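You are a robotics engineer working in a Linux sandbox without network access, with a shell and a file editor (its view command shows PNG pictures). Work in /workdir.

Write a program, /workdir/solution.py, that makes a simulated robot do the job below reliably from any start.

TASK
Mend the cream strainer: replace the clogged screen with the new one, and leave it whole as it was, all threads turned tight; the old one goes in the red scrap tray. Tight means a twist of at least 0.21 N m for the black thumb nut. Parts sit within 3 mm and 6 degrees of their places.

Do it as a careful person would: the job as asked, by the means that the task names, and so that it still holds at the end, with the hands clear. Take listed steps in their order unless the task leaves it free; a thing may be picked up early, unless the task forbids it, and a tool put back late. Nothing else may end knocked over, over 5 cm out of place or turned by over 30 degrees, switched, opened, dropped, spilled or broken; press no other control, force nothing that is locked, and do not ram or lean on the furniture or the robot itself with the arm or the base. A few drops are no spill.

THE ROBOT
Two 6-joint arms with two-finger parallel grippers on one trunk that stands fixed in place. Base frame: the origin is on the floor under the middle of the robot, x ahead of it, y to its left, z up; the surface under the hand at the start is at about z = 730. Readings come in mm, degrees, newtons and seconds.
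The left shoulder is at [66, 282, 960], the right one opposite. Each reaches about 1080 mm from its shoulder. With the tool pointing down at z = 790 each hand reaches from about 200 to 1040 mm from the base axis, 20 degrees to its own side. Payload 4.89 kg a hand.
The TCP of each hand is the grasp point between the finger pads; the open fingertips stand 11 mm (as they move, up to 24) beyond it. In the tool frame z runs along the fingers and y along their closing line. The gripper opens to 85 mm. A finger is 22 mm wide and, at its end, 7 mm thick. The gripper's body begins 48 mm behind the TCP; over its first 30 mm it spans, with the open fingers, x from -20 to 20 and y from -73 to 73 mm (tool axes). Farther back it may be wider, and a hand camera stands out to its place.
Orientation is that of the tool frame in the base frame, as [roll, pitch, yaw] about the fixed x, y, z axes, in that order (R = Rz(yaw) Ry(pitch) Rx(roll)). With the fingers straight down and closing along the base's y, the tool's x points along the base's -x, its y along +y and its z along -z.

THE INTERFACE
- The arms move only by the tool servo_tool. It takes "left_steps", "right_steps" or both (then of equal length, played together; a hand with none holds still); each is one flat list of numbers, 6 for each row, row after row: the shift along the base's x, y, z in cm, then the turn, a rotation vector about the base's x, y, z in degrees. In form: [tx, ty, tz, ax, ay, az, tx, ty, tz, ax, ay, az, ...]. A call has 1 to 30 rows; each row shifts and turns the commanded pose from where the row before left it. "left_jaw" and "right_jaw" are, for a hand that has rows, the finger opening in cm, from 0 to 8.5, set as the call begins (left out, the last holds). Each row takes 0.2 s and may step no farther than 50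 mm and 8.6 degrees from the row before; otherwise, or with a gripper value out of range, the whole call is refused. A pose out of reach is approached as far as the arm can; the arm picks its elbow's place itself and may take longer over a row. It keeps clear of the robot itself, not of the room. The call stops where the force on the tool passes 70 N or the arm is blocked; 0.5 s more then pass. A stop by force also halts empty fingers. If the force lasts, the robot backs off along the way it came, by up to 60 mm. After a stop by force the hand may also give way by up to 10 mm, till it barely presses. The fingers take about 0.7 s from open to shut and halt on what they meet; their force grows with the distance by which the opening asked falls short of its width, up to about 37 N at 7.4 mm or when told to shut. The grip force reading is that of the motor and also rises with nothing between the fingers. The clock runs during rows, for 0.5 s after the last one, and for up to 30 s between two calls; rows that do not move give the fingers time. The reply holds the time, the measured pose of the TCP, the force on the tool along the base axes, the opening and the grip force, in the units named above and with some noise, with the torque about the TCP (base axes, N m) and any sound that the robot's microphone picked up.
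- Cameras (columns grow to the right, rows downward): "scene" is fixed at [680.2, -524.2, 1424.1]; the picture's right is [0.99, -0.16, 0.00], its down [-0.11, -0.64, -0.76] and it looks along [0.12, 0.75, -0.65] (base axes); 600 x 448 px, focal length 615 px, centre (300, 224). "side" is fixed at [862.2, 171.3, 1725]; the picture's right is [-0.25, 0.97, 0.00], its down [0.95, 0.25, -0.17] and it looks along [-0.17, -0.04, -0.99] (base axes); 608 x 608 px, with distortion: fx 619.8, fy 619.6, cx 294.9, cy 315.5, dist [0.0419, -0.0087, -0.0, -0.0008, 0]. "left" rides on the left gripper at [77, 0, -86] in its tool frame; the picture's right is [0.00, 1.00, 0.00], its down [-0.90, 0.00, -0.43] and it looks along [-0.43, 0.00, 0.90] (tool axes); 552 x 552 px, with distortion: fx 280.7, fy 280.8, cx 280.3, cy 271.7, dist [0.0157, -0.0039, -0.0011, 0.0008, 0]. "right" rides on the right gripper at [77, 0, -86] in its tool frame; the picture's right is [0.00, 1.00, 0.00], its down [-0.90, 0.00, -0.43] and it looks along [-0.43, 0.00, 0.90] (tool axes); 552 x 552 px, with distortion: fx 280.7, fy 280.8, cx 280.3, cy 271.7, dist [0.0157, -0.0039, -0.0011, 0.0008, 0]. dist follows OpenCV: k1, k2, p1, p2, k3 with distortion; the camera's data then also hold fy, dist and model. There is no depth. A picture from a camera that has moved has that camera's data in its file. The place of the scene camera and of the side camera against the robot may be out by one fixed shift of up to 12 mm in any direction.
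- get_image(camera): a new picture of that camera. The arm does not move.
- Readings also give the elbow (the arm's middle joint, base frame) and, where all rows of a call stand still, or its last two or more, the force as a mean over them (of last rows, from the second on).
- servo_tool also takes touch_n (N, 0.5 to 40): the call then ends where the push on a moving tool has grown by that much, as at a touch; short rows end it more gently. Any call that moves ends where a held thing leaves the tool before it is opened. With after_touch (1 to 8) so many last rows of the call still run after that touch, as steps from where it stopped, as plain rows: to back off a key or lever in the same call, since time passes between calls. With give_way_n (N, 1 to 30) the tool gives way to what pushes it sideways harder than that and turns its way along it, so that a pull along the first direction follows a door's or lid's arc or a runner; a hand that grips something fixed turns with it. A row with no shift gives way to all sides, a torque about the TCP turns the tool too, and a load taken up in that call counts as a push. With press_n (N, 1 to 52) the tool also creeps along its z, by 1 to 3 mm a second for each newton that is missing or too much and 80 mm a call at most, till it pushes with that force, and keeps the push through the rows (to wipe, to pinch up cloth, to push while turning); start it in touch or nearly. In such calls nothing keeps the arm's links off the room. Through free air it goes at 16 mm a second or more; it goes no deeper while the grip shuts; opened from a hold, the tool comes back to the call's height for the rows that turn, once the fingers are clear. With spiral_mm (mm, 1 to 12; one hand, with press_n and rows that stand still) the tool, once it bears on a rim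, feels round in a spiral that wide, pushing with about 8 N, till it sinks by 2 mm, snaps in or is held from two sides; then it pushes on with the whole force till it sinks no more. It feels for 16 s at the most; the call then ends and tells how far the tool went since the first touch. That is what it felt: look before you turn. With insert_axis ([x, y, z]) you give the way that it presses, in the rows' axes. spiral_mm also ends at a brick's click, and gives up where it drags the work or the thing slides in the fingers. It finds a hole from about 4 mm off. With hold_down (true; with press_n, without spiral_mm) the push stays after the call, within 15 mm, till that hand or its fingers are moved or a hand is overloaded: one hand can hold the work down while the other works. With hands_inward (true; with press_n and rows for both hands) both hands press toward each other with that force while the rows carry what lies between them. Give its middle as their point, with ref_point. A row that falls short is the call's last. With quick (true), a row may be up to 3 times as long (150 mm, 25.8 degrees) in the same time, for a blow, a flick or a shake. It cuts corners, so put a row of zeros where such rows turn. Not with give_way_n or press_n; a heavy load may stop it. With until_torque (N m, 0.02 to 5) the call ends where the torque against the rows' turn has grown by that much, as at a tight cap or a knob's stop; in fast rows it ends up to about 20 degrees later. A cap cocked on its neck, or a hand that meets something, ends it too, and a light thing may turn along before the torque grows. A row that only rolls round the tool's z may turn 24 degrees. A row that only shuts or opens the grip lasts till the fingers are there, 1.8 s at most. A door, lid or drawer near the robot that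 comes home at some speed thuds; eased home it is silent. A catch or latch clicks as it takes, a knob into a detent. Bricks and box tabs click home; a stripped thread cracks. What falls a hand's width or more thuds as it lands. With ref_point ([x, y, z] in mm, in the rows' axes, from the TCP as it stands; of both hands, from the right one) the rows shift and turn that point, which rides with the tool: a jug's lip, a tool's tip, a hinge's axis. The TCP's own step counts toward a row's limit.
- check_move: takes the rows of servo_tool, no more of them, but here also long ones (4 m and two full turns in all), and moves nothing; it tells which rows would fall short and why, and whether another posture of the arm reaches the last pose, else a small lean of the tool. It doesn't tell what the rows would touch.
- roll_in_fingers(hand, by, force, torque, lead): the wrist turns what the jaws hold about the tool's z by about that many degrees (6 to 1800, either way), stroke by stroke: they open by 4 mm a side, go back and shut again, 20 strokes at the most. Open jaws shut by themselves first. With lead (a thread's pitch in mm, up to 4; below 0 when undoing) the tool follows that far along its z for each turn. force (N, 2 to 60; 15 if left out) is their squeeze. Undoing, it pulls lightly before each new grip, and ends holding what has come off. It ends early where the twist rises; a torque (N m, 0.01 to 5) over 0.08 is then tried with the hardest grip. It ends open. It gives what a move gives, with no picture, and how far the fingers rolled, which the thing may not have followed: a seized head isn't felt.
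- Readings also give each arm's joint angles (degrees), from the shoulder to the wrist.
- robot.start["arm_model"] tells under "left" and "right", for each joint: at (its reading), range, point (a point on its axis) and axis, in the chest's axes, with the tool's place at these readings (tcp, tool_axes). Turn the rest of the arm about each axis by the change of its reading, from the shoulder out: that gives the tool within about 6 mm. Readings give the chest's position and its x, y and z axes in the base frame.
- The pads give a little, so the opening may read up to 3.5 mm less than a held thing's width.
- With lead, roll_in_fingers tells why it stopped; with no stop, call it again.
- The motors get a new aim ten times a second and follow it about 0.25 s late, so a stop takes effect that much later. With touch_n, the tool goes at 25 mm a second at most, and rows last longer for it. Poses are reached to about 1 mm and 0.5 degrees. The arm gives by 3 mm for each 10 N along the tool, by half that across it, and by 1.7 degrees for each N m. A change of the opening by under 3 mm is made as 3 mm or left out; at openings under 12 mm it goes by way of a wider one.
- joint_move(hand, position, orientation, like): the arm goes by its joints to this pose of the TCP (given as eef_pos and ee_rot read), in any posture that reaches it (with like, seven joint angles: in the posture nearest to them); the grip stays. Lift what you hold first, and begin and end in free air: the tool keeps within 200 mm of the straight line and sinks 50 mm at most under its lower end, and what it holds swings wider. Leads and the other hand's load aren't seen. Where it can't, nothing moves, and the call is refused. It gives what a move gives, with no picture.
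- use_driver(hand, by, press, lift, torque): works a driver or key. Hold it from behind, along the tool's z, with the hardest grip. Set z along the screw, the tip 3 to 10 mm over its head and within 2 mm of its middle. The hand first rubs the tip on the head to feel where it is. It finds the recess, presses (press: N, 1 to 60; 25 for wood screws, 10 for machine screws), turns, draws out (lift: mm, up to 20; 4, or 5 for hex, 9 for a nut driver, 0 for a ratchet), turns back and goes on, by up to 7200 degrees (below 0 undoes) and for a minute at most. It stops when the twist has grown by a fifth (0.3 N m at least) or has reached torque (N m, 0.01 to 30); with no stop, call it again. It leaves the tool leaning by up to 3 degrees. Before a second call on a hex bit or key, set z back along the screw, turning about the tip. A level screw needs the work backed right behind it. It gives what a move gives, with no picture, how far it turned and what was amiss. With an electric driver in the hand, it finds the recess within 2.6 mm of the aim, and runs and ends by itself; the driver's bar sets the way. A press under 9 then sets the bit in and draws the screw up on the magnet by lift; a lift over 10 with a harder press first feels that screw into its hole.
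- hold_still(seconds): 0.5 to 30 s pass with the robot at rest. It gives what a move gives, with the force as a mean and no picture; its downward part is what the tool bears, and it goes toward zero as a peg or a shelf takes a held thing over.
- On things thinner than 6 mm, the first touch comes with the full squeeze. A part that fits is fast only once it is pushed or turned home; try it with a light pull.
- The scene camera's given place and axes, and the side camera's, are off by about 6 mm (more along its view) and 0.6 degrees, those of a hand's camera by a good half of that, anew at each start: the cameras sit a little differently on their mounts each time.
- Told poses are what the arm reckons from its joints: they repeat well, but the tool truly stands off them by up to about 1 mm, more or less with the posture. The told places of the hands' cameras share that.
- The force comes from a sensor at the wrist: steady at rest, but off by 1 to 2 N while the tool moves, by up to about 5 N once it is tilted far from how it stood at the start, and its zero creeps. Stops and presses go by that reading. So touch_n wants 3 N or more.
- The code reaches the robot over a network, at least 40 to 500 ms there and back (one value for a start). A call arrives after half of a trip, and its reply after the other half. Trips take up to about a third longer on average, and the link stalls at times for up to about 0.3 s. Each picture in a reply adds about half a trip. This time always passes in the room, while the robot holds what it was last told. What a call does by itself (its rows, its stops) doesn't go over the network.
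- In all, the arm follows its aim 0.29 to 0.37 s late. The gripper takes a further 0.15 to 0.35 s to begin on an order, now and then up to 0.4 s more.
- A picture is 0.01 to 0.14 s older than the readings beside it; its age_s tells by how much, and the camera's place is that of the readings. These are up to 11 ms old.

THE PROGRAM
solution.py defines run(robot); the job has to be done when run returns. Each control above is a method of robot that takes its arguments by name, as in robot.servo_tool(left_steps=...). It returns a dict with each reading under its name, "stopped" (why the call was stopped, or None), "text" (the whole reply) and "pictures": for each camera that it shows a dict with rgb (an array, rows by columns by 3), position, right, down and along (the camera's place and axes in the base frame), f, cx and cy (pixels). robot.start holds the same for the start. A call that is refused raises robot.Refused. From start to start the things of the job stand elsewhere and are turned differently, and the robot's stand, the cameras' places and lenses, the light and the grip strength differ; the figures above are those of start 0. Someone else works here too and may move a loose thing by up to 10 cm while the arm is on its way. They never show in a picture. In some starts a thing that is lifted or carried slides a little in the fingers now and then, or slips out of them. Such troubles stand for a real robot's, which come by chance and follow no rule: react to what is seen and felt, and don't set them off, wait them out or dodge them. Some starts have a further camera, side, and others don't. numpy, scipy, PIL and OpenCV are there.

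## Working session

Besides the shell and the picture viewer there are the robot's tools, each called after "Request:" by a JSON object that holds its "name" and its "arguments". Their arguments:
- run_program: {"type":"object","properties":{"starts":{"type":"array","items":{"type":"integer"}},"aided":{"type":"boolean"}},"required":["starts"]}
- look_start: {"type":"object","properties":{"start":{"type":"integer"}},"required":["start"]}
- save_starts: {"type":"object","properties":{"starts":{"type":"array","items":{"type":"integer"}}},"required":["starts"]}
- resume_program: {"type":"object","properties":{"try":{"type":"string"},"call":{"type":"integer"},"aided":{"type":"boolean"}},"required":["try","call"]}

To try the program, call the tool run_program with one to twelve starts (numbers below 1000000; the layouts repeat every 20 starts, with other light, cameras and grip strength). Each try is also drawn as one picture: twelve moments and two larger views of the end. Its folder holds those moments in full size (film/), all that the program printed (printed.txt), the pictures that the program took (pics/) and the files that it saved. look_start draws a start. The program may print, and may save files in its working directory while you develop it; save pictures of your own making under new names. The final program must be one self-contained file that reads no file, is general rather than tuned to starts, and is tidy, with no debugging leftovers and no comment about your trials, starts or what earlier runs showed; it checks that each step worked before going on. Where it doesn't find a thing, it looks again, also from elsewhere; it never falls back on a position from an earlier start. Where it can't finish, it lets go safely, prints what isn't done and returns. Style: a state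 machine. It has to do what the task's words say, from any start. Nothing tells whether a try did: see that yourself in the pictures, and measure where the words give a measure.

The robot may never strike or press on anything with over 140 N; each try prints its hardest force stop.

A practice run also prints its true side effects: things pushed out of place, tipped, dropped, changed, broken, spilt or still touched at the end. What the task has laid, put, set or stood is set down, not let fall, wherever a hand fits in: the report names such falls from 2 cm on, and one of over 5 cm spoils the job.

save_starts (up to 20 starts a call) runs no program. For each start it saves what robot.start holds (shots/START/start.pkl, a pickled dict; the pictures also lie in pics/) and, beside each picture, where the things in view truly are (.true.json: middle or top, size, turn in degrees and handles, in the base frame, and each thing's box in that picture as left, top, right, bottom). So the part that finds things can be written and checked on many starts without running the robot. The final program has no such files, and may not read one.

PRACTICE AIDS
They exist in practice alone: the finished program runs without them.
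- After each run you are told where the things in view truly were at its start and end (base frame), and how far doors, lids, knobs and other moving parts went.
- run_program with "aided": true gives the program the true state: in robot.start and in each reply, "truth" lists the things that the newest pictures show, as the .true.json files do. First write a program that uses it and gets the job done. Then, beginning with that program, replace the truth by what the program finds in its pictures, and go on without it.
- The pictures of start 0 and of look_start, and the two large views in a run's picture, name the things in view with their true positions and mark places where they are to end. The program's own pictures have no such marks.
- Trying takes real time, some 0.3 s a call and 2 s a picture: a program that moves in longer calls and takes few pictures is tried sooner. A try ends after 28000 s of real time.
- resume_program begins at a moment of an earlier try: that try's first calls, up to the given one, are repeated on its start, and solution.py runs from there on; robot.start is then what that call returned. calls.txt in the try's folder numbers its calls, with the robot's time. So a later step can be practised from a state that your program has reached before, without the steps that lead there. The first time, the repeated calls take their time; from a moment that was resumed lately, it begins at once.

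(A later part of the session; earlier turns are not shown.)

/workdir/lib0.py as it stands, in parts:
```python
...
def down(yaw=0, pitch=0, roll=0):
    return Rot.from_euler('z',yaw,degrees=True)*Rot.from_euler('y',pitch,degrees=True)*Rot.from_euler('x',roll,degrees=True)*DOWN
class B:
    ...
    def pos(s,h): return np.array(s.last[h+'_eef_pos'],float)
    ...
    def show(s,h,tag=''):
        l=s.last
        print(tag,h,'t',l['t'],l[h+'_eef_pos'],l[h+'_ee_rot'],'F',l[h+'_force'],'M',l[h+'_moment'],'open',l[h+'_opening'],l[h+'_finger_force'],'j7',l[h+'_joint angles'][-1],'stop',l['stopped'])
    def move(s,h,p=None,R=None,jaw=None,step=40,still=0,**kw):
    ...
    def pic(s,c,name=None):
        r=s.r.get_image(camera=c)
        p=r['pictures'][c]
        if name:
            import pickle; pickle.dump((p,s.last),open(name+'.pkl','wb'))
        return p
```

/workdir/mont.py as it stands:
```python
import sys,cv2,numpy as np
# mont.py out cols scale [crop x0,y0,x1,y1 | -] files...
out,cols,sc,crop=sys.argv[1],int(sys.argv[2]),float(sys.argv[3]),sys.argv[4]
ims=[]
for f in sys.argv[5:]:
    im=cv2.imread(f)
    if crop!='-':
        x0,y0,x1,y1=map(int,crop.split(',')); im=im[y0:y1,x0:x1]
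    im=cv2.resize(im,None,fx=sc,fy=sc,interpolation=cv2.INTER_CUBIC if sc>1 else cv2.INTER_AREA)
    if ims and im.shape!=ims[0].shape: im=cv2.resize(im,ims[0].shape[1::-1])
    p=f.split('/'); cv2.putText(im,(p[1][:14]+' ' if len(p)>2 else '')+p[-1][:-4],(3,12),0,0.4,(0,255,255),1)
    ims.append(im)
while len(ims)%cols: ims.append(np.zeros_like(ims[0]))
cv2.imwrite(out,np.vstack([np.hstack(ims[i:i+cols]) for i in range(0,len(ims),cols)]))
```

View /workdir/tmp/a.png

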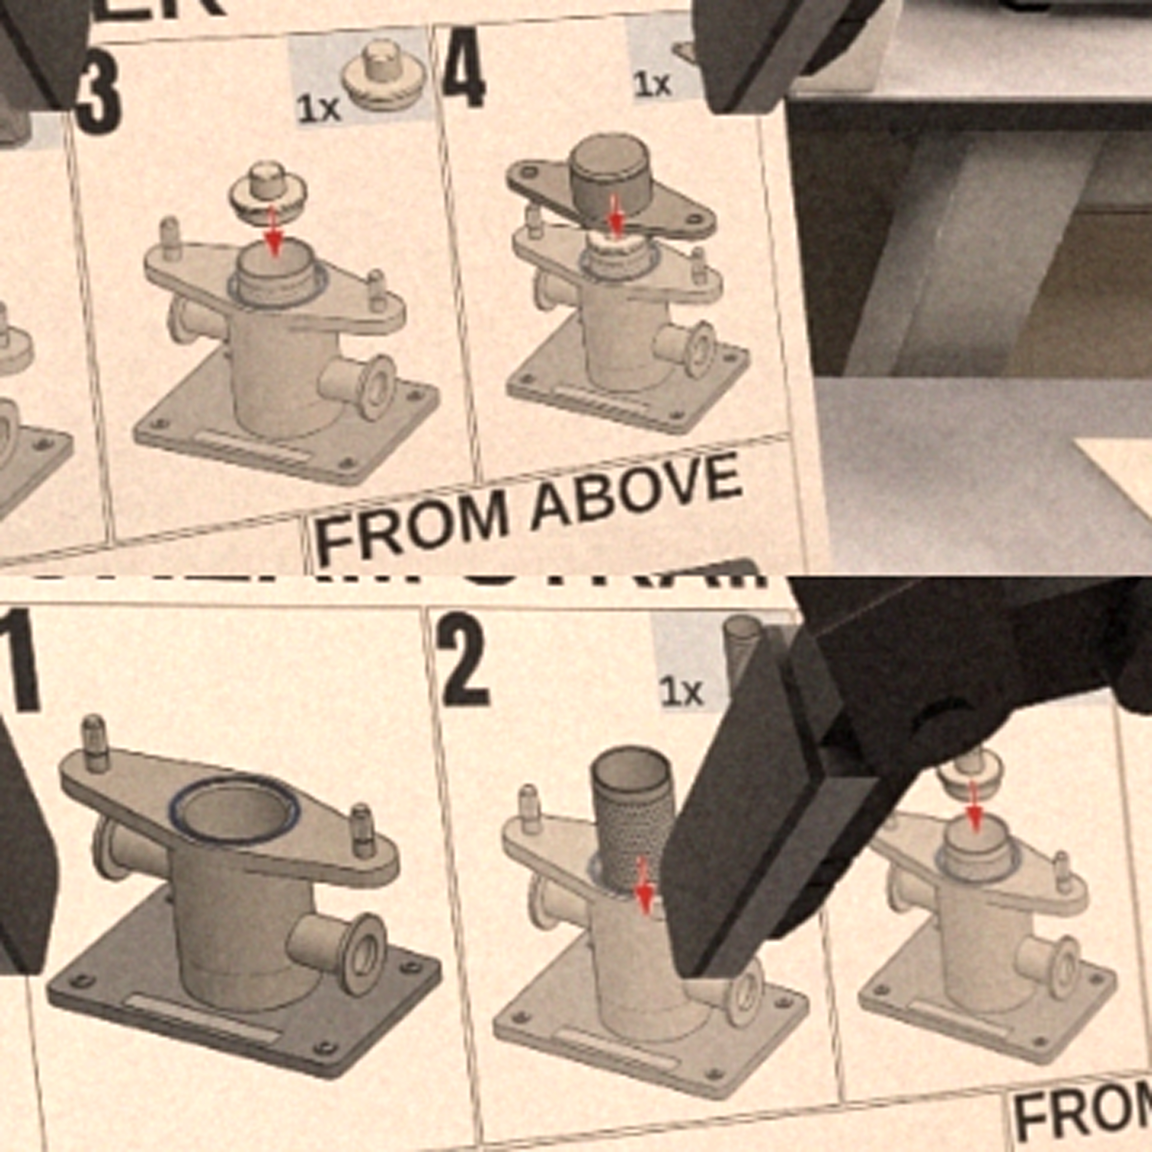

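```bash
cd /workdir; cat >> lib0.py <<'EOF'
    def call(s,name,h,**kw):
        s.last=getattr(s.r,name)(**kw)
        extra=[l for l in s.last['text'].split('\n') if not l.startswith(('left_','right_','chest','t:','left joints','right joints'))]
        s.show(h,name); print('    ',extra)
        return s.last
    def truth(s,words=('screen','strainer c','thumb','cap','plug','seal')):
        r=s.r.get_image(camera='side')
        for t in r['truth']['things'] if isinstance(r['truth'],dict) else r['truth']:
            if 'eye' not in t['name'] and 'mould' not in t['name'] and t['name'] not in ('scrap','dial thermometer','filling plate','sleeve rack'): print('   T',{k:v for k,v in t.items() if k!='box'})
EOF
cat lib0.py > solution.py; cat >> solution.py <<'EOF'
def run(robot):
    b=B(robot)
    S=np.array([650,5,0.])
    h='left'
    b.move(h,S+[0,58,900],down(),jaw=42)
    b.pic(h)
    b.move(h,S+[0,58,854],down(),step=15,still=3)
    b.pic(h)
    b.move(h,None,None,jaw=20,still=6)
    b.pic(h)
    for i in range(3):
        r=b.call('roll_in_fingers',h,hand=h,by=-1800,lead=-1.25,force=30,torque=1.0)
        b.truth()
        if r['left_opening']<30: break
    b.move(h,b.pos(h)+[0,0,40],step=10,still=3)
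    b.pic(h); b.truth()
EOF
```

```text
(no output)
```

Request:
{"name": "run_program", "arguments": {"starts": [12], "aided": true}}

```text
start 12: the program ran to its end; ended at 211 s after 15 calls; force stops 0; side effects: cs nut0 is still touched; picture: runs/003_start12/film.png
truly, at the start (base frame, mm): new screen middle [563.0, 176.0, 765.0], turned -166.0 degrees; strainer cover middle [650.0, 5.0, 825.0], turned -90.0 degrees; black thumb nut middle [650.0, 63.0, 832.0], turned -90.0 degrees; black thumb nut middle [650.0, -53.0, 832.0], turned -90.0 degrees; scrap top [710.0, -195.0, 734.0], turned -90.0 degrees; blue eye shadow middle [565.0, 354.0, 734.0], turned -90.0 degrees; pink mould sleeve middle [600.0, -380.0, 752.0], turned -90.0 degrees; blue mould sleeve middle [650.0, -380.0, 752.0], turned -90.0 degrees; dial thermometer middle [699.0, -431.0, 763.0], turned -90.0 degrees; brown eye shadow middle [627.0, 354.0, 734.0], turned -90.0 degrees; red scrap tray middle [710.0, -195.0, 745.0], turned -90.0 degrees; grey eye shadow middle [565.0, 411.0, 734.0], turned -90.0 degrees; blue mould sleeve middle [600.0, -430.0, 752.0], turned -90.0 degrees; pink mould sleeve middle [650.0, -430.0, 752.0], turned -90.0 degrees; cream eye shadow middle [627.0, 411.0, 734.0], turned -90.0 degrees; green eye shadow middle [689.0, 354.0, 734.0], turned -90.0 degrees
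truly, at the end (base frame, mm): new screen middle [563.0, 176.0, 765.0], turned -166.0 degrees; strainer cover middle [650.0, 5.0, 825.0], turned -90.0 degrees; black thumb nut middle [650.0, 62.0, 885.0], turned 39.0 degrees; black thumb nut middle [650.0, -53.0, 832.0], turned -90.0 degrees; scrap top [710.0, -195.0, 734.0], turned -90.0 degrees; cream strainer leaflet middle [928.0, -28.0, 863.0], turned -77.0 degrees; red scrap tray middle [710.0, -195.0, 745.0], turned -90.0 degrees; brown eye shadow middle [627.0, 354.0, 734.0], turned -90.0 degrees; green eye shadow middle [689.0, 354.0, 734.0], turned -90.0 degrees; blue eye shadow middle [565.0, 354.0, 734.0], turned -90.0 degrees; pink mould sleeve middle [600.0, -380.0, 752.0], turned -90.0 degrees; cream eye shadow middle [627.0, 411.0, 734.0], turned -90.0 degrees; blue mould sleeve middle [650.0, -380.0, 752.0], turned -90.0 degrees; dial thermometer middle [699.0, -431.0, 763.0], turned -90.0 degrees; orange eye shadow middle [689.0, 411.0, 734.0], turned -90.0 degrees; grey eye shadow middle [565.0, 411.0, 734.0], turned -90.0 degrees
er leaflet', 'centre': [928.0, -28.0, 863.0], 'size': [420.0, 193.0, 265.0], 'yaw': -77.0, 'tilt': 0, 'foot_top_z': [730.0, 995.0]}
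   T {'name': 'red scrap tray', 'centre': [710.0, -195.0, 745.0], 'size': [130.0, 110.0, 30.0], 'yaw': -90.0, 'tilt': 0, 'foot_top_z': [730.0, 760.0]}
roll_in_fingers left t 208.2 [650.2, 62.1, 870.5] [179.6, 0.3, -51.0] F [0.3, 0.0, -1.1] M [0.01, 0.06, 0.0] open 27.9 47.1 j7 149.0 stop it has come off its thread and is still held
     ['fingers rolled: -720.0', 'strokes: 5', 'stopped: it has come off its thread and is still held']
   T {'name': 'new screen', 'centre': [563.0, 176.0, 765.0], 'size': [37.0, 37.0, 70.0], 'yaw': -166.0, 'tilt': 0, 'foot_top_z': [730.0, 800.0]}
   T {'name': 'strainer cover', 'centre': [650.0, 5.0, 825.0], 'size': [142.0, 54.0, 34.0], 'yaw': -90.0, 'tilt': 0, 'foot_top_z': [808.0, 842.0]}
   T {'name': 'black thumb nut', 'centre': [650.0, 62.0, 845.0], 'size': [28.0, 28.0, 36.0], 'yaw': 39.0, 'tilt': 1, 'foot_top_z': [826.0, 863.0]}
   T {'name': 'black thumb nut', 'centre': [650.0, -53.0, 832.0], 'size': [28.0, 28.0, 36.0], 'yaw': -90.0, 'tilt': 0, 'foot_top_z': [814.0, 850.0]}
   T {'name': 'cream strainer leaflet', 'centre': [928.0, -28.0, 863.0], 'size': [420.0, 193.0, 265.0], 'yaw': -77.0, 'tilt': 0, 'foot_top_z': [730.0, 995.0]}
   T {'name': 'red scrap tray', 'centre': [710.0, -195.0, 745.0], 'size': [130.0, 110.0, 30.0], 'yaw': -90.0, 'tilt': 0, 'foot_top_z': [730.0, 760.0]}
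move left t 210.6 [650.2, 62.1, 910.6] [179.6, 0.3, -51.0] F [-0.6, 0.7, -1.5] M [-0.11, -0.06, 0.0] open 27.9 46.6 j7 149.0 stop None
   T {'name': 'new screen', 'centre': [563.0, 176.0, 765.0], 'size': [37.0, 37.0, 70.0], 'yaw': -166.0, 'tilt': 0, 'foot_top_z': [730.0, 800.0]}
   T {'name': 'strainer cover', 'centre': [650.0, 5.0, 825.0], 'size': [142.0, 54.0, 34.0], 'yaw': -90.0, 'tilt': 0, 'foot_top_z': [808.0, 842.0]}
   T {'name': 'black thumb nut', 'centre': [650.0, 62.0, 885.0], 'size': [28.0, 28.0, 36.0], 'yaw': 39.0, 'tilt': 1, 'foot_top_z': [866.0, 903.0]}
   T {'name': 'black thumb nut', 'centre': [650.0, -53.0, 832.0], 'size': [28.0, 28.0, 36.0], 'yaw': -90.0, 'tilt': 0, 'foot_top_z': [814.0, 850.0]}
   T {'name': 'cream strainer leaflet', 'centre': [928.0, -28.0, 863.0], 'size': [420.0, 193.0, 265.0], 'yaw': -77.0, 'tilt': 0, 'foot_top_z': [730.0, 995.0]}
   T {'name': 'red scrap tray', 'centre': [710.0, -195.0, 745.0], 'size': [130.0, 110.0, 30.0], 'yaw': -90.0, 'tilt': 0, 'foot_top_z': [730.0, 760.0]}
```

```bash
cd /workdir; grep -v "leaflet\|tray\|new screen\|cover" runs/003_start12/printed.txt | cut -c1-230; cat runs/003_start12/calls.txt; python3 mont.py tmp/a.png 4 1.2 130,170,430,430 $(ls runs/003_start12/pics/*left.png | tail -n 4)
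```

```text
move left t 2.6 [649.3, 63.0, 900.0] [179.8, 0.0, 180.0] F [0.0, 0.3, 0.6] M [-0.05, 0.01, 0.0] open 41.7 0.0 j7 20.0 stop None
move left t 4.9 [650.5, 63.3, 854.4] [-179.7, -0.2, -180.0] F [0.5, 0.2, 0.2] M [-0.03, 0.1, 0.0] open 41.7 0.0 j7 19.8 stop None
move left t 7.9 [650.5, 63.0, 854.6] [-179.6, -0.2, -180.0] F [-1.9, -3.5, 0.5] M [-0.3, -0.01, 0.05] open 27.6 46.0 j7 19.8 stop None
roll_in_fingers left t 77.9 [649.9, 62.6, 859.2] [-179.3, 0.3, -50.7] F [0.0, -0.1, -0.1] M [0.02, 0.0, 0.0] open 41.1 0.0 j7 149.6 stop None
     ['fingers rolled: -850.0', 'strokes: 6']
   T {'name': 'black thumb nut', 'centre': [650.0, 63.0, 835.0], 'size': [28.0, 28.0, 36.0], 'yaw': 39.0, 'tilt': 0, 'foot_top_z': [817.0, 853.0]}
   T {'name': 'black thumb nut', 'centre': [650.0, -53.0, 832.0], 'size': [28.0, 28.0, 36.0], 'yaw': -90.0, 'tilt': 0, 'foot_top_z': [814.0, 850.0]}
roll_in_fingers left t 144.4 [649.8, 63.1, 862.4] [179.7, 0.7, -51.1] F [0.8, -0.1, -0.5] M [0.0, 0.14, 0.0] open 41.1 0.1 j7 148.9 stop None
     ['fingers rolled: -720.0', 'strokes: 5']
   T {'name': 'black thumb nut', 'centre': [650.0, 63.0, 837.0], 'size': [28.0, 28.0, 36.0], 'yaw': 39.0, 'tilt': 0, 'foot_top_z': [819.0, 855.0]}
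   T {'name': 'black thumb nut', 'centre': [650.0, -53.0, 832.0], 'size': [28.0, 28.0, 36.0], 'yaw': -90.0, 'tilt': 0, 'foot_top_z': [814.0, 850.0]}
roll_in_fingers left t 208.2 [650.2, 62.1, 870.5] [179.6, 0.3, -51.0] F [0.3, 0.0, -1.1] M [0.01, 0.06, 0.0] open 27.9 47.1 j7 149.0 stop it has come off its thread and is still held
     ['fingers rolled: -720.0', 'strokes: 5', 'stopped: it has come off its thread and is still held']
   T {'name': 'black thumb nut', 'centre': [650.0, 62.0, 845.0], 'size': [28.0, 28.0, 36.0], 'yaw': 39.0, 'tilt': 1, 'foot_top_z': [826.0, 863.0]}
   T {'name': 'black thumb nut', 'centre': [650.0, -53.0, 832.0], 'size': [28.0, 28.0, 36.0], 'yaw': -90.0, 'tilt': 0, 'foot_top_z': [814.0, 850.0]}
move left t 210.6 [650.2, 62.1, 910.6] [179.6, 0.3, -51.0] F [-0.6, 0.7, -1.5] M [-0.11, -0.06, 0.0] open 27.9 46.6 j7 149.0 stop None
   T {'name': 'black thumb nut', 'centre': [650.0, 62.0, 885.0], 'size': [28.0, 28.0, 36.0], 'yaw': 39.0, 'tilt': 1, 'foot_top_z': [866.0, 903.0]}
   T {'name': 'black thumb nut', 'centre': [650.0, -53.0, 832.0], 'size': [28.0, 28.0, 36.0], 'yaw': -90.0, 'tilt': 0, 'foot_top_z': [814.0, 850.0]}
1 2.6 s servo_tool
2 2.7 s get_image
3 4.9 s servo_tool
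4 5.1 s get_image
5 7.9 s servo_tool
6 8.0 s get_image
7 77.9 s roll_in_fingers
8 78.0 s get_image
9 144.4 s roll_in_fingers
10 144.5 s get_image
11 208.2 s roll_in_fingers
12 208.3 s get_image
13 210.6 s servo_tool
14 210.7 s get_image
15 210.8 s get_image
```

View /workdir/tmp/a.png

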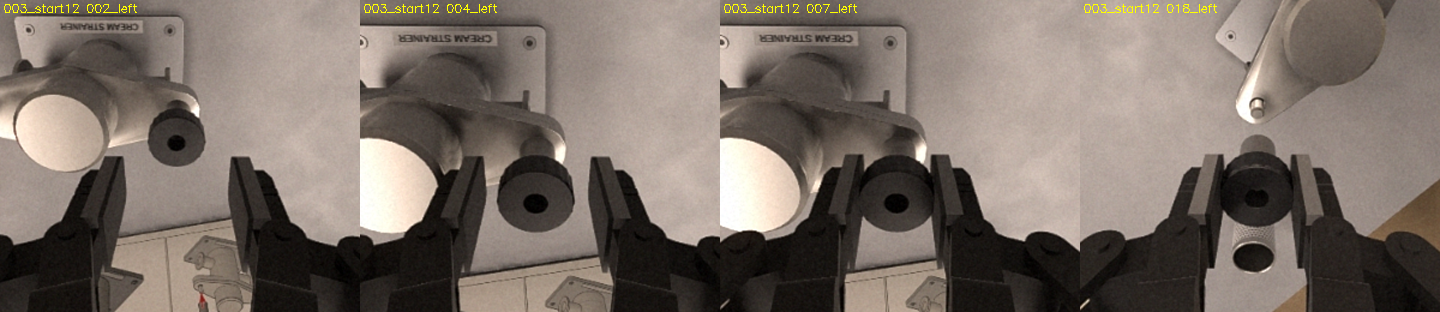

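```bash
cd /workdir; cat >> lib0.py <<'EOF'
    def truth(s):
        r=s.r.get_image(camera='side')
        for t in r['truth']['things'] if isinstance(r['truth'],dict) else r['truth']:
            if not any(w in t['name'] for w in ('eye','mould','scrap','dial','filling','rack','leaflet')): print('   T',t['name'],t['centre'],t['size'],t['yaw'],t['tilt'],t['foot_top_z'])
EOF
cat lib0.py > solution.py; cat >> solution.py <<'EOF'
def run(robot):
    b=B(robot)
    S=np.array([650,5,0.])
    h='left'
    b.move(h,S+[-110,60,910],down())
    b.move(h,S+[-110,60,785],down())
    b.move(h,S+[-110,60,765],down(),step=2,touch_n=4)
    b.move(h,None,None,jaw=50,still=5)
    b.move(h,b.pos(h)+[0,0,60]); b.pic(h)
    b.move(h,S+[-110,60,910],down())
    b.move(h,S+[0,-58,910],down(),jaw=42)
    b.move(h,S+[0,-58,852],down(),step=15,still=3)
    for i in range(4):
        r=b.call('roll_in_fingers',h,hand=h,by=-1800,lead=-1.25,force=30,torque=1.0)
        if r['left_opening']<30: break
    b.truth()
    b.move(h,b.pos(h)+[0,0,50],step=10,still=3)
    b.move(h,S+[-110,-30,910],down())
    b.move(h,S+[-110,-30,785],down())
    b.move(h,S+[-110,-30,765],down(),step=2,touch_n=4)
    b.move(h,None,None,jaw=50,still=5)
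    b.move(h,S+[-110,-30,910],down())
    b.move(h,S+[0,0,900],down(90),jaw=70); b.pic(h)
    b.move(h,S+[0,0,843],down(90),step=15,still=3); b.pic(h)
    b.move(h,None,None,jaw=30,still=6)
    b.move(h,S+[0,0,900],down(90),step=5); b.pic(h); b.truth()
    b.move(h,S+[70,180,900],down(90))
    b.move(h,S+[70,180,780],down(90))
    b.move(h,S+[70,180,755],down(90),step=2,touch_n=4)
    b.move(h,None,None,jaw=70,still=5)
    b.move(h,S+[70,180,900],down(90))
    b.move(h,S+[0,0,900],down(0),jaw=85); b.pic(h); b.truth()
    b.move(h,S+[-70,0,890],down(0,-35))
    b.move(h,S+[-60,0,810],down(0,-50)); b.pic(h)
    b.move(h,S+[-70,0,890],down(0,-35))
    b.move(h,S+[0,0,900],down(0))
EOF
```

```text
(no output)
```

Request:
{"name": "resume_program", "arguments": {"try": "003_start12", "call": 15, "aided": true}}

```text
start 12: the program ran to its end; ended at 476 s after 40 calls; force stops 0; side effects: none; picture: runs/004_start12/film.png
truly, at the start (base frame, mm): new screen middle [563.0, 176.0, 765.0], turned -166.0 degrees; strainer cover middle [650.0, 5.0, 825.0], turned -90.0 degrees; black thumb nut middle [650.0, 63.0, 832.0], turned -90.0 degrees; black thumb nut middle [650.0, -53.0, 832.0], turned -90.0 degrees; scrap top [710.0, -195.0, 734.0], turned -90.0 degrees; blue eye shadow middle [565.0, 354.0, 734.0], turned -90.0 degrees; pink mould sleeve middle [600.0, -380.0, 752.0], turned -90.0 degrees; blue mould sleeve middle [650.0, -380.0, 752.0], turned -90.0 degrees; dial thermometer middle [699.0, -431.0, 763.0], turned -90.0 degrees; brown eye shadow middle [627.0, 354.0, 734.0], turned -90.0 degrees; red scrap tray middle [710.0, -195.0, 745.0], turned -90.0 degrees; grey eye shadow middle [565.0, 411.0, 734.0], turned -90.0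 degrees; blue mould sleeve middle [600.0, -430.0, 752.0], turned -90.0 degrees; pink mould sleeve middle [650.0, -430.0, 752.0], turned -90.0 degrees; cream eye shadow middle [627.0, 411.0, 734.0], turned -90.0 degrees; green eye shadow middle [689.0, 354.0, 734.0], turned -90.0 degrees
truly, at the end (base frame, mm): new screen middle [563.0, 176.0, 765.0], turned -166.0 degrees; screen retainer middle [650.0, 5.0, 826.0], turned -90.0 degrees; strainer cover middle [720.0, 185.0, 747.0], turned -89.0 degrees; black thumb nut middle [540.0, 65.0, 748.0], turned -90.0 degrees; black thumb nut middle [540.0, -25.0, 748.0], turned -90.0 degrees; clogged screen middle [650.0, 5.0, 787.0], turned -90.0 degrees; scrap top [710.0, -195.0, 734.0], turned -90.0 degrees; red scrap tray middle [710.0, -195.0, 745.0], turned -90.0 degrees; cream strainer leaflet middle [928.0, -28.0, 863.0], turned -77.0 degrees; brown eye shadow middle [627.0, 354.0, 734.0], turned -90.0 degrees; green eye shadow middle [689.0, 354.0, 734.0], turned -90.0 degrees; pink mould sleeve middle [600.0, -380.0, 752.0], turned -90.0 degrees; blue mould sleeve middle [650.0, -380.0, 752.0], turned -90.0 degrees; dial thermometer middle [699.0, -431.0, 763.0], turned -90.0 degrees; blue eye shadow middle [565.0, 354.0, 734.0], turned -90.0 degrees; blue mould sleeve middle [600.0, -430.0, 752.0], turned -90.0 degrees
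899.5] [179.9, 0.1, -89.8] F [0.3, 0.0, -3.4] M [0.0, 0.06, 0.0] open 48.0 46.9 j7 114.6 stop None
   T new screen [563.0, 176.0, 765.0] [37.0, 37.0, 70.0] -166.0 0 [730.0, 800.0]
   T strainer cover [650.0, 5.0, 881.0] [142.0, 54.0, 34.0] -89.0 0 [864.0, 898.0]
   T black thumb nut [540.0, 65.0, 748.0] [28.0, 28.0, 36.0] -90.0 0 [730.0, 766.0]
   T black thumb nut [540.0, -25.0, 748.0] [28.0, 28.0, 36.0] -90.0 0 [730.0, 766.0]
   T clogged screen [650.0, 5.0, 787.0] [37.0, 37.0, 70.0] -90.0 0 [752.0, 822.0]
move left t 457.9 [719.6, 184.4, 899.8] [179.9, -0.2, -90.3] F [1.2, -0.3, -3.5] M [0.05, 0.18, 0.01] open 48.0 46.9 j7 98.3 stop None
move left t 459.3 [720.3, 185.5, 780.7] [-179.6, -0.3, -89.8] F [-0.1, -0.3, -2.9] M [0.05, -0.01, 0.02] open 48.0 46.7 j7 98.7 stop None
move left t 461.9 [720.1, 185.5, 765.6] [-180.0, 0.1, -89.8] F [0.5, -1.1, -2.3] M [0.13, 0.07, 0.0] open 48.0 47.1 j7 98.8 stop stopped in row 10 (left hand): the force on the tool changed by as much as was asked; the commanded pose now lies on the row's line, as far along as the tool got
move left t 464.3 [720.1, 185.5, 765.5] [-180.0, 0.1, -89.8] F [0.2, -0.6, 0.1] M [0.09, 0.05, 0.0] open 70.5 0.1 j7 98.8 stop None
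move left t 465.9 [720.2, 184.4, 900.3] [-179.7, 0.1, -90.3] F [1.3, -0.6, -0.1] M [0.09, 0.2, -0.02] open 70.5 0.1 j7 98.4 stop None
move left t 469.1 [649.8, 5.0, 900.2] [179.5, 0.1, -179.8] F [1.4, 0.9, 0.3] M [-0.13, 0.22, 0.0] open 85.2 0.0 j7 24.8 stop None
   T new screen [563.0, 176.0, 765.0] [37.0, 37.0, 70.0] -166.0 0 [730.0, 800.0]
   T screen retainer [650.0, 5.0, 826.0] [37.0, 37.0, 23.0] -90.0 0 [814.0, 837.0]
   T strainer cover [720.0, 185.0, 747.0] [142.0, 54.0, 34.0] -89.0 0 [730.0, 764.0]
   T black thumb nut [540.0, 65.0, 748.0] [28.0, 28.0, 36.0] -90.0 0 [730.0, 766.0]
   T black thumb nut [540.0, -25.0, 748.0] [28.0, 28.0, 36.0] -90.0 0 [730.0, 766.0]
   T clogged screen [650.0, 5.0, 787.0] [37.0, 37.0, 70.0] -90.0 0 [752.0, 822.0]
move left t 471.2 [579.7, 4.9, 889.8] [-179.7, 34.9, -180.0] F [2.1, -1.2, 1.3] M [0.19, 0.35, 0.07] open 85.2 0.1 j7 28.5 stop None
move left t 472.6 [589.0, 5.2, 809.6] [179.9, 49.8, 179.9] F [3.6, -1.0, 2.3] M [0.12, 0.57, 0.1] open 85.2 0.2 j7 25.0 stop None
move left t 474.2 [580.2, 4.7, 890.2] [179.8, 35.3, 179.8] F [2.3, -0.7, 0.0] M [0.1, 0.26, 0.04] open 85.2 0.0 j7 28.5 stop None
move left t 475.9 [650.1, 4.8, 900.7] [-179.9, -0.3, -179.8] F [1.2, 0.8, -0.1] M [-0.15, 0.19, 0.0] open 85.2 0.0 j7 24.5 stop None
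```

```bash
cd /workdir; grep -v "   T" runs/004_start12/printed.txt | cut -c1-170 | head -24; ls runs/004_start12/pics/*left.png; python3 mont.py tmp/a.png 3 1.3 90,120,470,430 $(ls runs/004_start12/pics/*left.png | tail -n 6)
```

```text
move left t 215.1 [540.2, 65.8, 910.4] [179.9, -0.1, -179.9] F [0.5, -0.1, -0.5] M [0.04, 0.08, 0.01] open 27.9 46.9 j7 23.6 stop None
move left t 216.7 [539.7, 64.8, 785.7] [179.9, 0.1, 179.7] F [0.5, 0.3, -0.1] M [-0.02, 0.07, 0.01] open 27.9 47.4 j7 23.3 stop None
move left t 218.9 [539.7, 64.8, 774.2] [-179.8, -0.1, -179.9] F [0.6, -0.5, 0.6] M [0.01, 0.07, 0.02] open 27.9 47.0 j7 23.5 stop stopped in row 8 (left hand): the force 
move left t 221.5 [539.6, 64.9, 774.2] [-179.8, -0.1, -179.9] F [0.1, 0.1, 0.4] M [-0.01, 0.02, 0.01] open 50.4 0.1 j7 23.5 stop None
move left t 222.7 [539.1, 65.2, 834.1] [-179.8, 0.0, -179.9] F [0.2, 0.2, -0.3] M [-0.03, 0.05, -0.02] open 50.4 0.1 j7 23.5 stop None
move left t 224.0 [540.4, 64.5, 909.8] [-179.8, 0.0, -179.9] F [1.2, 0.0, -0.1] M [-0.01, 0.17, -0.01] open 50.4 0.0 j7 23.5 stop None
move left t 225.8 [649.5, -53.0, 909.9] [179.7, 0.1, -179.9] F [0.6, 0.6, -0.2] M [-0.08, 0.1, -0.01] open 42.3 0.0 j7 28.7 stop None
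move left t 228.0 [650.7, -53.3, 852.0] [-179.8, -0.1, 179.6] F [0.2, -0.8, 1.2] M [-0.03, -0.07, -0.01] open 42.3 0.1 j7 28.0 stop None
roll_in_fingers left t 298.6 [650.0, -53.8, 855.6] [-179.5, 0.4, -60.2] F [0.5, 0.9, -0.5] M [-0.12, 0.09, 0.02] open 41.1 0.0 j7 148.6 stop None
     ['fingers rolled: -840.0', 'strokes: 6']
roll_in_fingers left t 365.9 [650.2, -53.7, 858.3] [179.9, 0.6, -60.2] F [0.8, -0.9, 0.4] M [0.14, 0.14, 0.01] open 41.1 0.0 j7 148.4 stop None
     ['fingers rolled: -720.0', 'strokes: 5']
roll_in_fingers left t 429.2 [650.3, -53.0, 865.0] [179.7, -0.3, -60.1] F [0.7, -0.3, -0.6] M [0.04, 0.12, -0.01] open 27.6 46.9 j7 148.3 stop it has come off its thread 
     ['fingers rolled: -720.0', 'strokes: 5', 'stopped: it has come off its thread and is still held']
move left t 431.7 [650.4, -53.0, 915.3] [179.7, -0.3, -60.1] F [1.2, -0.6, -1.0] M [0.09, 0.2, -0.01] open 27.6 47.4 j7 148.3 stop None
move left t 435.5 [539.0, -24.3, 909.1] [179.8, 0.2, -179.6] F [2.2, -0.6, 0.1] M [0.09, 0.33, 0.02] open 27.6 46.7 j7 31.5 stop None
move left t 437.1 [540.1, -25.2, 785.5] [-179.9, -0.2, 179.9] F [1.3, 0.1, 0.7] M [-0.02, 0.19, 0.01] open 27.6 47.1 j7 30.9 stop None
move left t 439.9 [539.9, -25.3, 768.8] [-179.9, -0.2, 179.9] F [0.4, 0.6, 1.0] M [-0.08, 0.08, 0.02] open 27.6 46.6 j7 30.9 stop stopped in row 11 (left hand): the force
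move left t 442.5 [539.9, -25.3, 768.8] [-179.9, -0.2, 179.9] F [0.7, 0.5, 0.7] M [-0.07, 0.11, 0.03] open 50.4 0.1 j7 30.9 stop None
move left t 444.1 [539.9, -25.2, 910.1] [179.8, 0.3, 179.9] F [1.0, 0.1, 0.0] M [-0.02, 0.17, -0.01] open 50.4 0.1 j7 31.1 stop None
move left t 447.3 [650.7, 5.0, 900.3] [-179.8, -0.1, -89.8] F [0.5, 0.3, -0.4] M [-0.05, 0.08, 0.01] open 70.5 0.1 j7 114.6 stop None
move left t 449.6 [649.7, 4.9, 843.4] [-179.7, -0.1, -89.9] F [0.8, 0.1, 0.5] M [-0.02, 0.15, 0.0] open 70.5 0.1 j7 114.5 stop None
move left t 452.6 [649.7, 4.9, 843.5] [179.9, 0.1, -90.3] F [1.2, -0.5, 0.9] M [0.09, 0.03, -0.03] open 48.0 46.9 j7 114.1 stop None
move left t 455.8 [649.7, 5.4, 899.5] [179.9, 0.1, -89.8] F [0.3, 0.0, -3.4] M [0.0, 0.06, 0.0] open 48.0 46.9 j7 114.6 stop None
runs/004_start12/pics/027_left.png
runs/004_start12/pics/045_left.png
runs/004_start12/pics/047_left.png
runs/004_start12/pics/051_left.png
runs/004_start12/pics/059_left.png
runs/004_start12/pics/063_left.png
```

View /workdir/tmp/a.png

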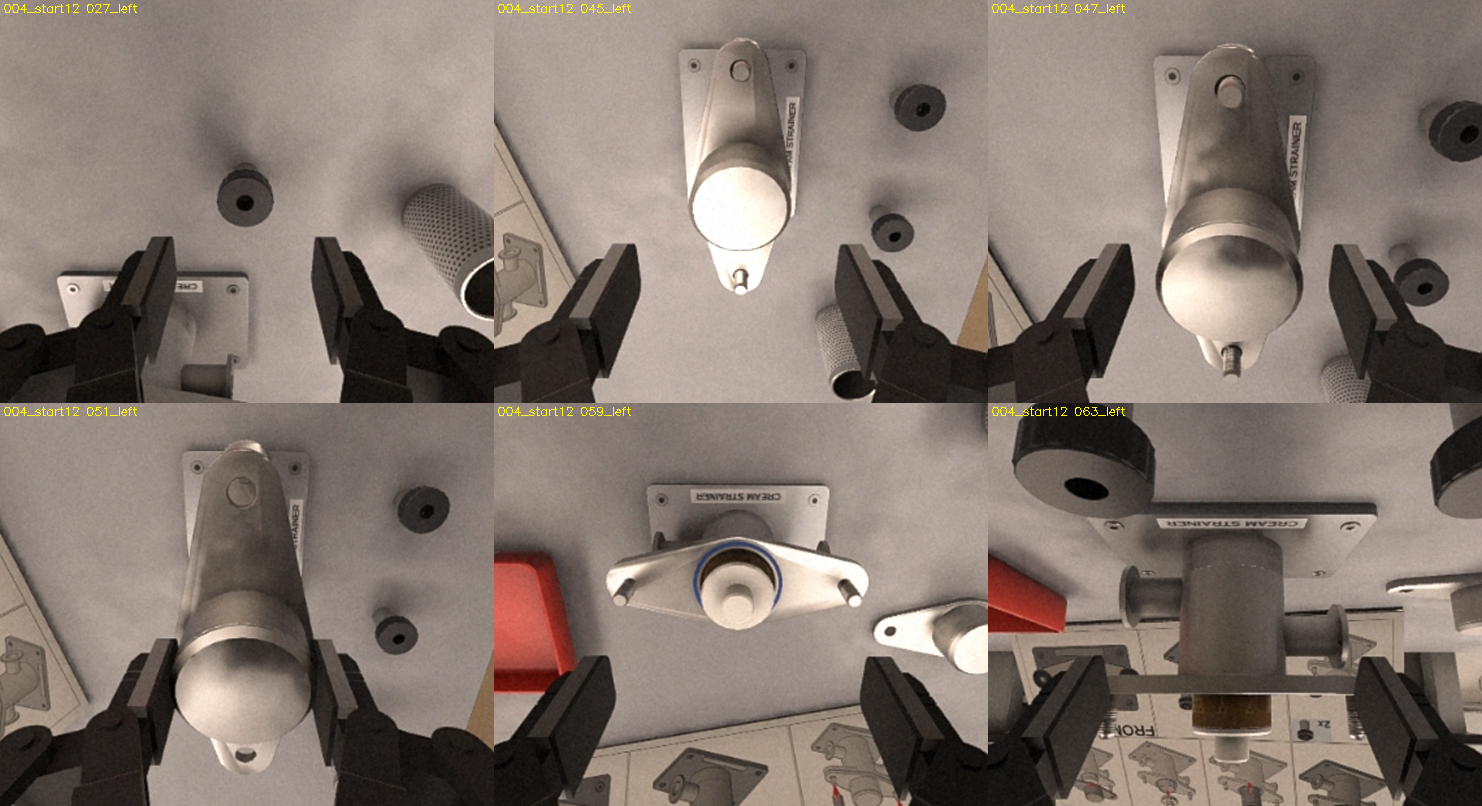

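```bash
cd /workdir; tail -n 3 runs/004_start12/calls.txt; cat lib0.py > solution.py; cat >> solution.py <<'EOF'
def run(robot):
    b=B(robot)
    S=np.array([650,5,0.])
    h='left'
    b.move(h,S+[-40,250,900],down())
    for jaw in (85,60,48,37,28,15,0):
        b.move(h,S+[-40,250,765],down(),jaw=jaw,still=3)
        b.move(h,S+[-40,250,730],down(),step=1.5,touch_n=4)
        b.move(h,None,None,still=3)
    b.move(h,S+[-40,250,900],down())
    b.move(h,S+[0,0,900],down(90),jaw=35)
    b.move(h,S+[0,0,851.5],down(90),step=15,still=3); b.pic(h)
    b.move(h,None,None,jaw=5,still=6)
    b.move(h,S+[0,0,880],down(90),step=3,still=3); b.pic(h); b.truth()
    b.move(h,S+[110,60,890],down(0))
    b.move(h,S+[110,60,780],down(0))
    b.move(h,S+[110,60,755],down(0),step=2,touch_n=4)
    b.move(h,None,None,jaw=40,still=5)
    b.move(h,S+[110,60,830],down(0)); b.pic(h)
    b.move(h,S+[110,60,900],down(0))
    b.move(h,S+[0,0,900],down(90),jaw=55); b.pic(h)
    b.move(h,S+[0,0,832],down(90),step=15,still=3); b.pic(h)
    b.move(h,None,None,jaw=32,still=6)
    for z in (836,840,850,870,910):
        b.move(h,S+[0,0,z],down(90),step=4,still=3)
    b.pic(h); b.truth()
    b.move(h,[710,-195,910],down(0))
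    b.move(h,[710,-195,825],down(0))
    b.move(h,[710,-195,800],down(0),step=2,touch_n=4)
    b.move(h,None,None,jaw=60,still=5)
    b.move(h,[710,-195,900],down(0)); b.pic(h)
    b.move(h,S+[-20,0,880],down(0),jaw=85); b.pic(h); b.truth()
    b.move(h,[563,176,880],down(0),jaw=60); b.pic(h)
    b.move(h,[563,176,810],down(0),step=15,still=3); b.pic(h)
    b.move(h,None,None,jaw=32,still=6)
    b.move(h,[563,176,915],down(0),step=15,still=3); b.pic(h)
    b.move(h,S+[0,0,915],down(90),still=3); b.pic(h); b.truth()
EOF
```

```text
53 472.7 s get_image
54 474.2 s servo_tool
55 475.9 s servo_tool
```

Request:
{"name": "resume_program", "arguments": {"try": "004_start12", "call": 55, "aided": true}}

```text
start 12: the program ran to its end; ended at 596 s after 68 calls; force stops 0; side effects: none; picture: runs/005_start12/film.png
truly, at the start (base frame, mm): new screen middle [563.0, 176.0, 765.0], turned -166.0 degrees; strainer cover middle [650.0, 5.0, 825.0], turned -90.0 degrees; black thumb nut middle [650.0, 63.0, 832.0], turned -90.0 degrees; black thumb nut middle [650.0, -53.0, 832.0], turned -90.0 degrees; scrap top [710.0, -195.0, 734.0], turned -90.0 degrees; blue eye shadow middle [565.0, 354.0, 734.0], turned -90.0 degrees; pink mould sleeve middle [600.0, -380.0, 752.0], turned -90.0 degrees; blue mould sleeve middle [650.0, -380.0, 752.0], turned -90.0 degrees; dial thermometer middle [699.0, -431.0, 763.0], turned -90.0 degrees; brown eye shadow middle [627.0, 354.0, 734.0], turned -90.0 degrees; red scrap tray middle [710.0, -195.0, 745.0], turned -90.0 degrees; grey eye shadow middle [565.0, 411.0, 734.0], turned -90.0 degrees; blue mould sleeve middle [600.0, -430.0, 752.0], turned -90.0 degrees; pink mould sleeve middle [650.0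, -430.0, 752.0], turned -90.0 degrees; cream eye shadow middle [627.0, 411.0, 734.0], turned -90.0 degrees; green eye shadow middle [689.0, 354.0, 734.0], turned -90.0 degrees
truly, at the end (base frame, mm): new screen middle [585.0, 96.0, 765.0], turned -170.0 degrees; screen retainer middle [759.0, 65.0, 741.0], turned -175.0 degrees; strainer cover middle [721.0, 185.0, 747.0], turned -90.0 degrees; black thumb nut middle [540.0, 65.0, 748.0], turned -90.0 degrees; black thumb nut middle [540.0, -25.0, 748.0], turned -75.0 degrees; clogged screen middle [709.0, -195.0, 769.0], turned -180.0 degrees; scrap top [710.0, -195.0, 734.0], turned -90.0 degrees; red scrap tray middle [710.0, -195.0, 745.0], turned -90.0 degrees; cream strainer leaflet middle [928.0, -28.0, 863.0], turned -77.0 degrees; pink mould sleeve middle [600.0, -380.0, 752.0], turned -90.0 degrees; blue mould sleeve middle [650.0, -380.0, 752.0], turned -90.0 degrees; dial thermometer middle [699.0, -431.0, 763.0], turned -90.0 degrees; brown eye shadow middle [627.0, 354.0, 734.0], turned -90.0 degrees; green eye shadow middle [689.0, 354.0, 734.0], turned -90.0 degrees; blue eye shadow middle [565.0, 354.0, 734.0], turned -90.0 degrees; blue mould sleeve middle [600.0, -430.0, 752.0], turned -90.0 degrees
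left t 572.8 [710.1, -195.2, 825.6] [-179.7, 0.2, 179.8] F [1.2, 0.8, -0.2] M [-0.14, 0.18, 0.0] open 36.9 28.3 j7 34.6 stop None
move left t 575.1 [709.9, -194.9, 814.1] [-179.8, 0.2, 179.8] F [0.8, -0.2, 0.9] M [0.03, 0.07, -0.01] open 36.9 28.4 j7 34.6 stop stopped in row 8 (left hand): the force on the tool changed by as much as was asked; the commanded pose now lies on the row's line, as far along as the tool got
move left t 577.7 [710.0, -194.9, 814.1] [-179.9, -0.2, 179.8] F [0.9, -0.2, 0.6] M [0.01, 0.15, -0.01] open 60.0 0.2 j7 34.6 stop None
move left t 579.0 [710.3, -195.5, 895.4] [179.8, 0.1, 179.8] F [1.0, 0.1, -0.4] M [0.0, 0.14, -0.02] open 60.0 0.0 j7 34.7 stop None
move left t 581.2 [629.4, 5.6, 879.8] [-179.7, 0.2, -179.9] F [1.6, -0.3, -0.7] M [0.03, 0.23, 0.0] open 84.9 0.0 j7 25.1 stop None
   T new screen [563.0, 176.0, 765.0] [37.0, 37.0, 70.0] -166.0 0 [730.0, 800.0]
   T screen retainer [759.0, 65.0, 741.0] [37.0, 37.0, 23.0] -175.0 0 [730.0, 753.0]
   T strainer cover [721.0, 185.0, 747.0] [142.0, 54.0, 34.0] -90.0 0 [730.0, 764.0]
   T black thumb nut [540.0, 65.0, 748.0] [28.0, 28.0, 36.0] -90.0 0 [730.0, 766.0]
   T black thumb nut [540.0, -25.0, 748.0] [28.0, 28.0, 36.0] -75.0 0 [730.0, 766.0]
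   T clogged screen [709.0, -195.0, 769.0] [37.0, 37.0, 70.0] -180.0 0 [734.0, 804.0]
move left t 583.4 [562.8, 175.6, 879.3] [179.9, 0.0, -179.9] F [0.9, -0.2, 0.1] M [0.02, 0.11, 0.0] open 60.0 0.0 j7 12.1 stop None
move left t 585.9 [562.5, 176.2, 810.1] [179.8, -0.1, -179.9] F [1.3, -0.3, 0.9] M [0.05, 0.19, 0.01] open 60.0 0.1 j7 12.2 stop None
move left t 588.9 [562.5, 176.2, 810.1] [179.8, -0.1, -179.9] F [1.3, -0.2, 1.1] M [0.03, 0.2, 0.03] open 32.1 0.0 j7 12.2 stop None
move left t 591.7 [563.5, 176.2, 914.8] [-179.7, -0.1, -179.9] F [-0.2, -0.4, -0.7] M [0.05, -0.01, -0.01] open 32.1 0.0 j7 11.9 stop None
move left t 595.7 [649.9, 4.9, 915.3] [179.8, 0.0, -90.2] F [0.9, 0.0, 0.1] M [0.0, 0.13, 0.0] open 32.1 0.0 j7 114.2 stop None
   T new screen [585.0, 96.0, 765.0] [37.0, 37.0, 70.0] -170.0 0 [730.0, 800.0]
   T screen retainer [759.0, 65.0, 741.0] [37.0, 37.0, 23.0] -175.0 0 [730.0, 753.0]
   T strainer cover [721.0, 185.0, 747.0] [142.0, 54.0, 34.0] -90.0 0 [730.0, 764.0]
   T black thumb nut [540.0, 65.0, 748.0] [28.0, 28.0, 36.0] -90.0 0 [730.0, 766.0]
   T black thumb nut [540.0, -25.0, 748.0] [28.0, 28.0, 36.0] -75.0 0 [730.0, 766.0]
   T clogged screen [709.0, -195.0, 769.0] [37.0, 37.0, 70.0] -180.0 0 [734.0, 804.0]
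```

```bash
cd /workdir; cut -c1-135 runs/005_start12/printed.txt | grep -v "thumb\|cover\|new scr" | awk 'NR>1 && NR<23 {if ((NR-1)%3==0) print; next} {print}' | sed 's/move left //' | head -36; python3 mont.py tmp/a.png 4 1.1 110,110,450,430 $(ls runs/005_start12/pics/*left.png | tail -n 12)
```

```text
t 477.9 [610.3, 255.1, 900.3] [180.0, 0.0, -179.8] F [1.0, -0.5, 0.6] M [0.08, 0.16, -0.01] open 85.2 0.0 j7 3.4 stop None
t 486.0 [609.8, 255.1, 740.9] [180.0, 0.3, 179.7] F [0.8, 0.3, 0.3] M [-0.04, 0.13, 0.01] open 85.2 0.0 j7 2.9 stop None
t 492.4 [610.4, 254.9, 748.9] [179.8, -0.2, -179.8] F [1.0, 0.3, 0.6] M [-0.06, 0.14, 0.03] open 60.3 0.1 j7 3.4 stop None
t 498.6 [609.7, 255.1, 751.3] [-180.0, 0.3, 179.7] F [1.8, 0.5, 0.7] M [-0.07, 0.24, -0.01] open 48.3 0.0 j7 2.9 stop None
t 504.4 [609.8, 254.9, 752.8] [179.8, -0.2, -179.8] F [0.0, 0.1, 0.0] M [-0.03, 0.04, 0.0] open 37.2 0.1 j7 3.4 stop None
t 510.2 [610.2, 255.0, 753.6] [-179.7, 0.1, 179.7] F [1.2, 0.7, 0.6] M [-0.1, 0.19, 0.0] open 28.5 0.0 j7 2.7 stop None
t 516.1 [609.9, 255.1, 754.3] [179.9, 0.0, -179.8] F [0.9, -0.2, 0.8] M [0.03, 0.13, 0.01] open 15.3 0.1 j7 3.4 stop None
t 522.0 [610.0, 254.9, 753.9] [179.9, 0.0, -179.8] F [0.8, -0.1, 1.2] M [0.01, 0.13, 0.01] open 0.0 33.8 j7 3.4 stop None
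t 523.5 [609.8, 254.9, 899.8] [179.9, 0.0, 179.7] F [0.1, 0.7, -0.6] M [-0.1, 0.04, -0.02] open 0.0 34.5 j7 2.9 stop None
t 526.7 [650.5, 4.7, 899.8] [-179.8, -0.1, -90.1] F [0.5, 0.1, -0.7] M [-0.02, 0.09, 0.01] open 34.8 0.0 j7 114.3 stop None
t 528.9 [650.2, 5.4, 851.5] [-179.7, 0.0, -90.1] F [0.8, -0.2, 0.2] M [0.02, 0.12, 0.02] open 34.8 0.0 j7 114.3 stop None
t 531.9 [650.2, 5.4, 851.6] [-179.8, 0.0, -90.1] F [0.4, -0.3, 0.0] M [0.03, 0.07, 0.01] open 15.9 39.4 j7 114.3 stop None
t 535.3 [650.3, 5.7, 879.2] [179.8, 0.2, -90.1] F [0.8, 0.5, -0.7] M [-0.08, 0.13, -0.01] open 15.9 39.6 j7 114.3 stop None
   T screen retainer [650.0, 5.0, 853.0] [37.0, 37.0, 23.0] -90.0 0 [841.0, 865.0]
   T clogged screen [650.0, 5.0, 787.0] [37.0, 37.0, 70.0] -90.0 0 [752.0, 822.0]
t 538.8 [759.8, 64.1, 889.9] [-179.9, -0.2, -179.6] F [0.9, -0.2, -0.5] M [0.01, 0.13, 0.0] open 15.9 39.0 j7 17.5 stop None
t 540.2 [759.5, 65.0, 780.5] [-179.9, -0.1, 179.9] F [1.0, 1.1, 0.4] M [-0.16, 0.15, 0.0] open 15.9 38.7 j7 16.9 stop None
t 542.8 [760.0, 65.0, 767.4] [-179.9, -0.1, 179.9] F [0.6, -0.1, 0.5] M [0.01, 0.06, 0.0] open 15.9 39.1 j7 16.9 stop stopped
t 545.1 [760.0, 65.0, 767.4] [-179.9, -0.1, 179.9] F [0.4, 0.4, 0.2] M [-0.07, 0.06, 0.01] open 40.5 0.1 j7 16.9 stop None
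t 546.3 [760.1, 65.1, 829.5] [179.8, 0.5, 179.9] F [0.8, -0.3, 0.1] M [0.05, 0.13, -0.02] open 40.5 0.1 j7 17.1 stop None
t 547.7 [759.8, 65.0, 899.5] [-179.9, -0.3, 179.9] F [1.0, 0.3, -0.9] M [-0.04, 0.16, -0.01] open 40.5 0.0 j7 16.9 stop None
t 550.9 [650.9, 4.9, 900.1] [180.0, 0.0, -89.7] F [0.9, 0.6, 0.3] M [-0.09, 0.13, 0.0] open 55.2 0.1 j7 114.7 stop None
t 553.4 [649.8, 5.6, 831.9] [179.9, 0.0, -90.3] F [0.4, -0.1, 0.5] M [0.01, 0.06, 0.01] open 55.2 0.0 j7 114.1 stop None
t 556.4 [649.8, 5.6, 832.1] [179.9, 0.0, -90.3] F [0.3, -0.1, 0.1] M [0.01, 0.05, 0.02] open 36.9 28.4 j7 114.1 stop None
t 558.0 [649.4, 4.5, 835.7] [179.9, 0.0, -89.8] F [0.6, -0.3, -0.7] M [0.05, 0.1, -0.01] open 36.9 27.7 j7 114.7 stop None
t 559.7 [650.2, 5.1, 840.3] [179.9, 0.0, -89.8] F [1.1, -0.6, -1.6] M [0.07, 0.18, 0.0] open 36.9 28.0 j7 114.6 stop None
t 561.7 [650.4, 5.2, 849.9] [179.9, 0.0, -90.3] F [0.3, 0.4, -0.5] M [-0.06, 0.05, -0.01] open 36.9 28.3 j7 114.1 stop None
t 564.3 [649.1, 5.4, 869.9] [-179.6, -0.2, -89.8] F [1.0, 0.0, -1.3] M [0.0, 0.15, 0.0] open 36.9 28.6 j7 114.6 stop None
t 567.9 [650.4, 4.9, 909.4] [179.9, 0.0, -90.3] F [0.5, 0.7, -0.5] M [-0.09, 0.1, -0.01] open 36.9 28.4 j7 114.1 stop None
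   T screen retainer [759.0, 65.0, 741.0] [37.0, 37.0, 23.0] -175.0 0 [730.0, 753.0]
   T clogged screen [651.0, 4.0, 864.0] [37.0, 37.0, 70.0] -90.0 0 [829.0, 899.0]
t 571.4 [707.1, -184.9, 910.6] [179.8, 0.2, -174.8] F [0.8, 0.4, -0.6] M [-0.08, 0.13, 0.01] open 36.9 28.2 j7 39.7 stop None
t 572.8 [710.1, -195.2, 825.6] [-179.7, 0.2, 179.8] F [1.2, 0.8, -0.2] M [-0.14, 0.18, 0.0] open 36.9 28.3 j7 34.6 stop None
t 575.1 [709.9, -194.9, 814.1] [-179.8, 0.2, 179.8] F [0.8, -0.2, 0.9] M [0.03, 0.07, -0.01] open 36.9 28.4 j7 34.6 stop stop
t 577.7 [710.0, -194.9, 814.1] [-179.9, -0.2, 179.8] F [0.9, -0.2, 0.6] M [0.01, 0.15, -0.01] open 60.0 0.2 j7 34.6 stop None
t 579.0 [710.3, -195.5, 895.4] [179.8, 0.1, 179.8] F [1.0, 0.1, -0.4] M [0.0, 0.14, -0.02] open 60.0 0.0 j7 34.7 stop None
```

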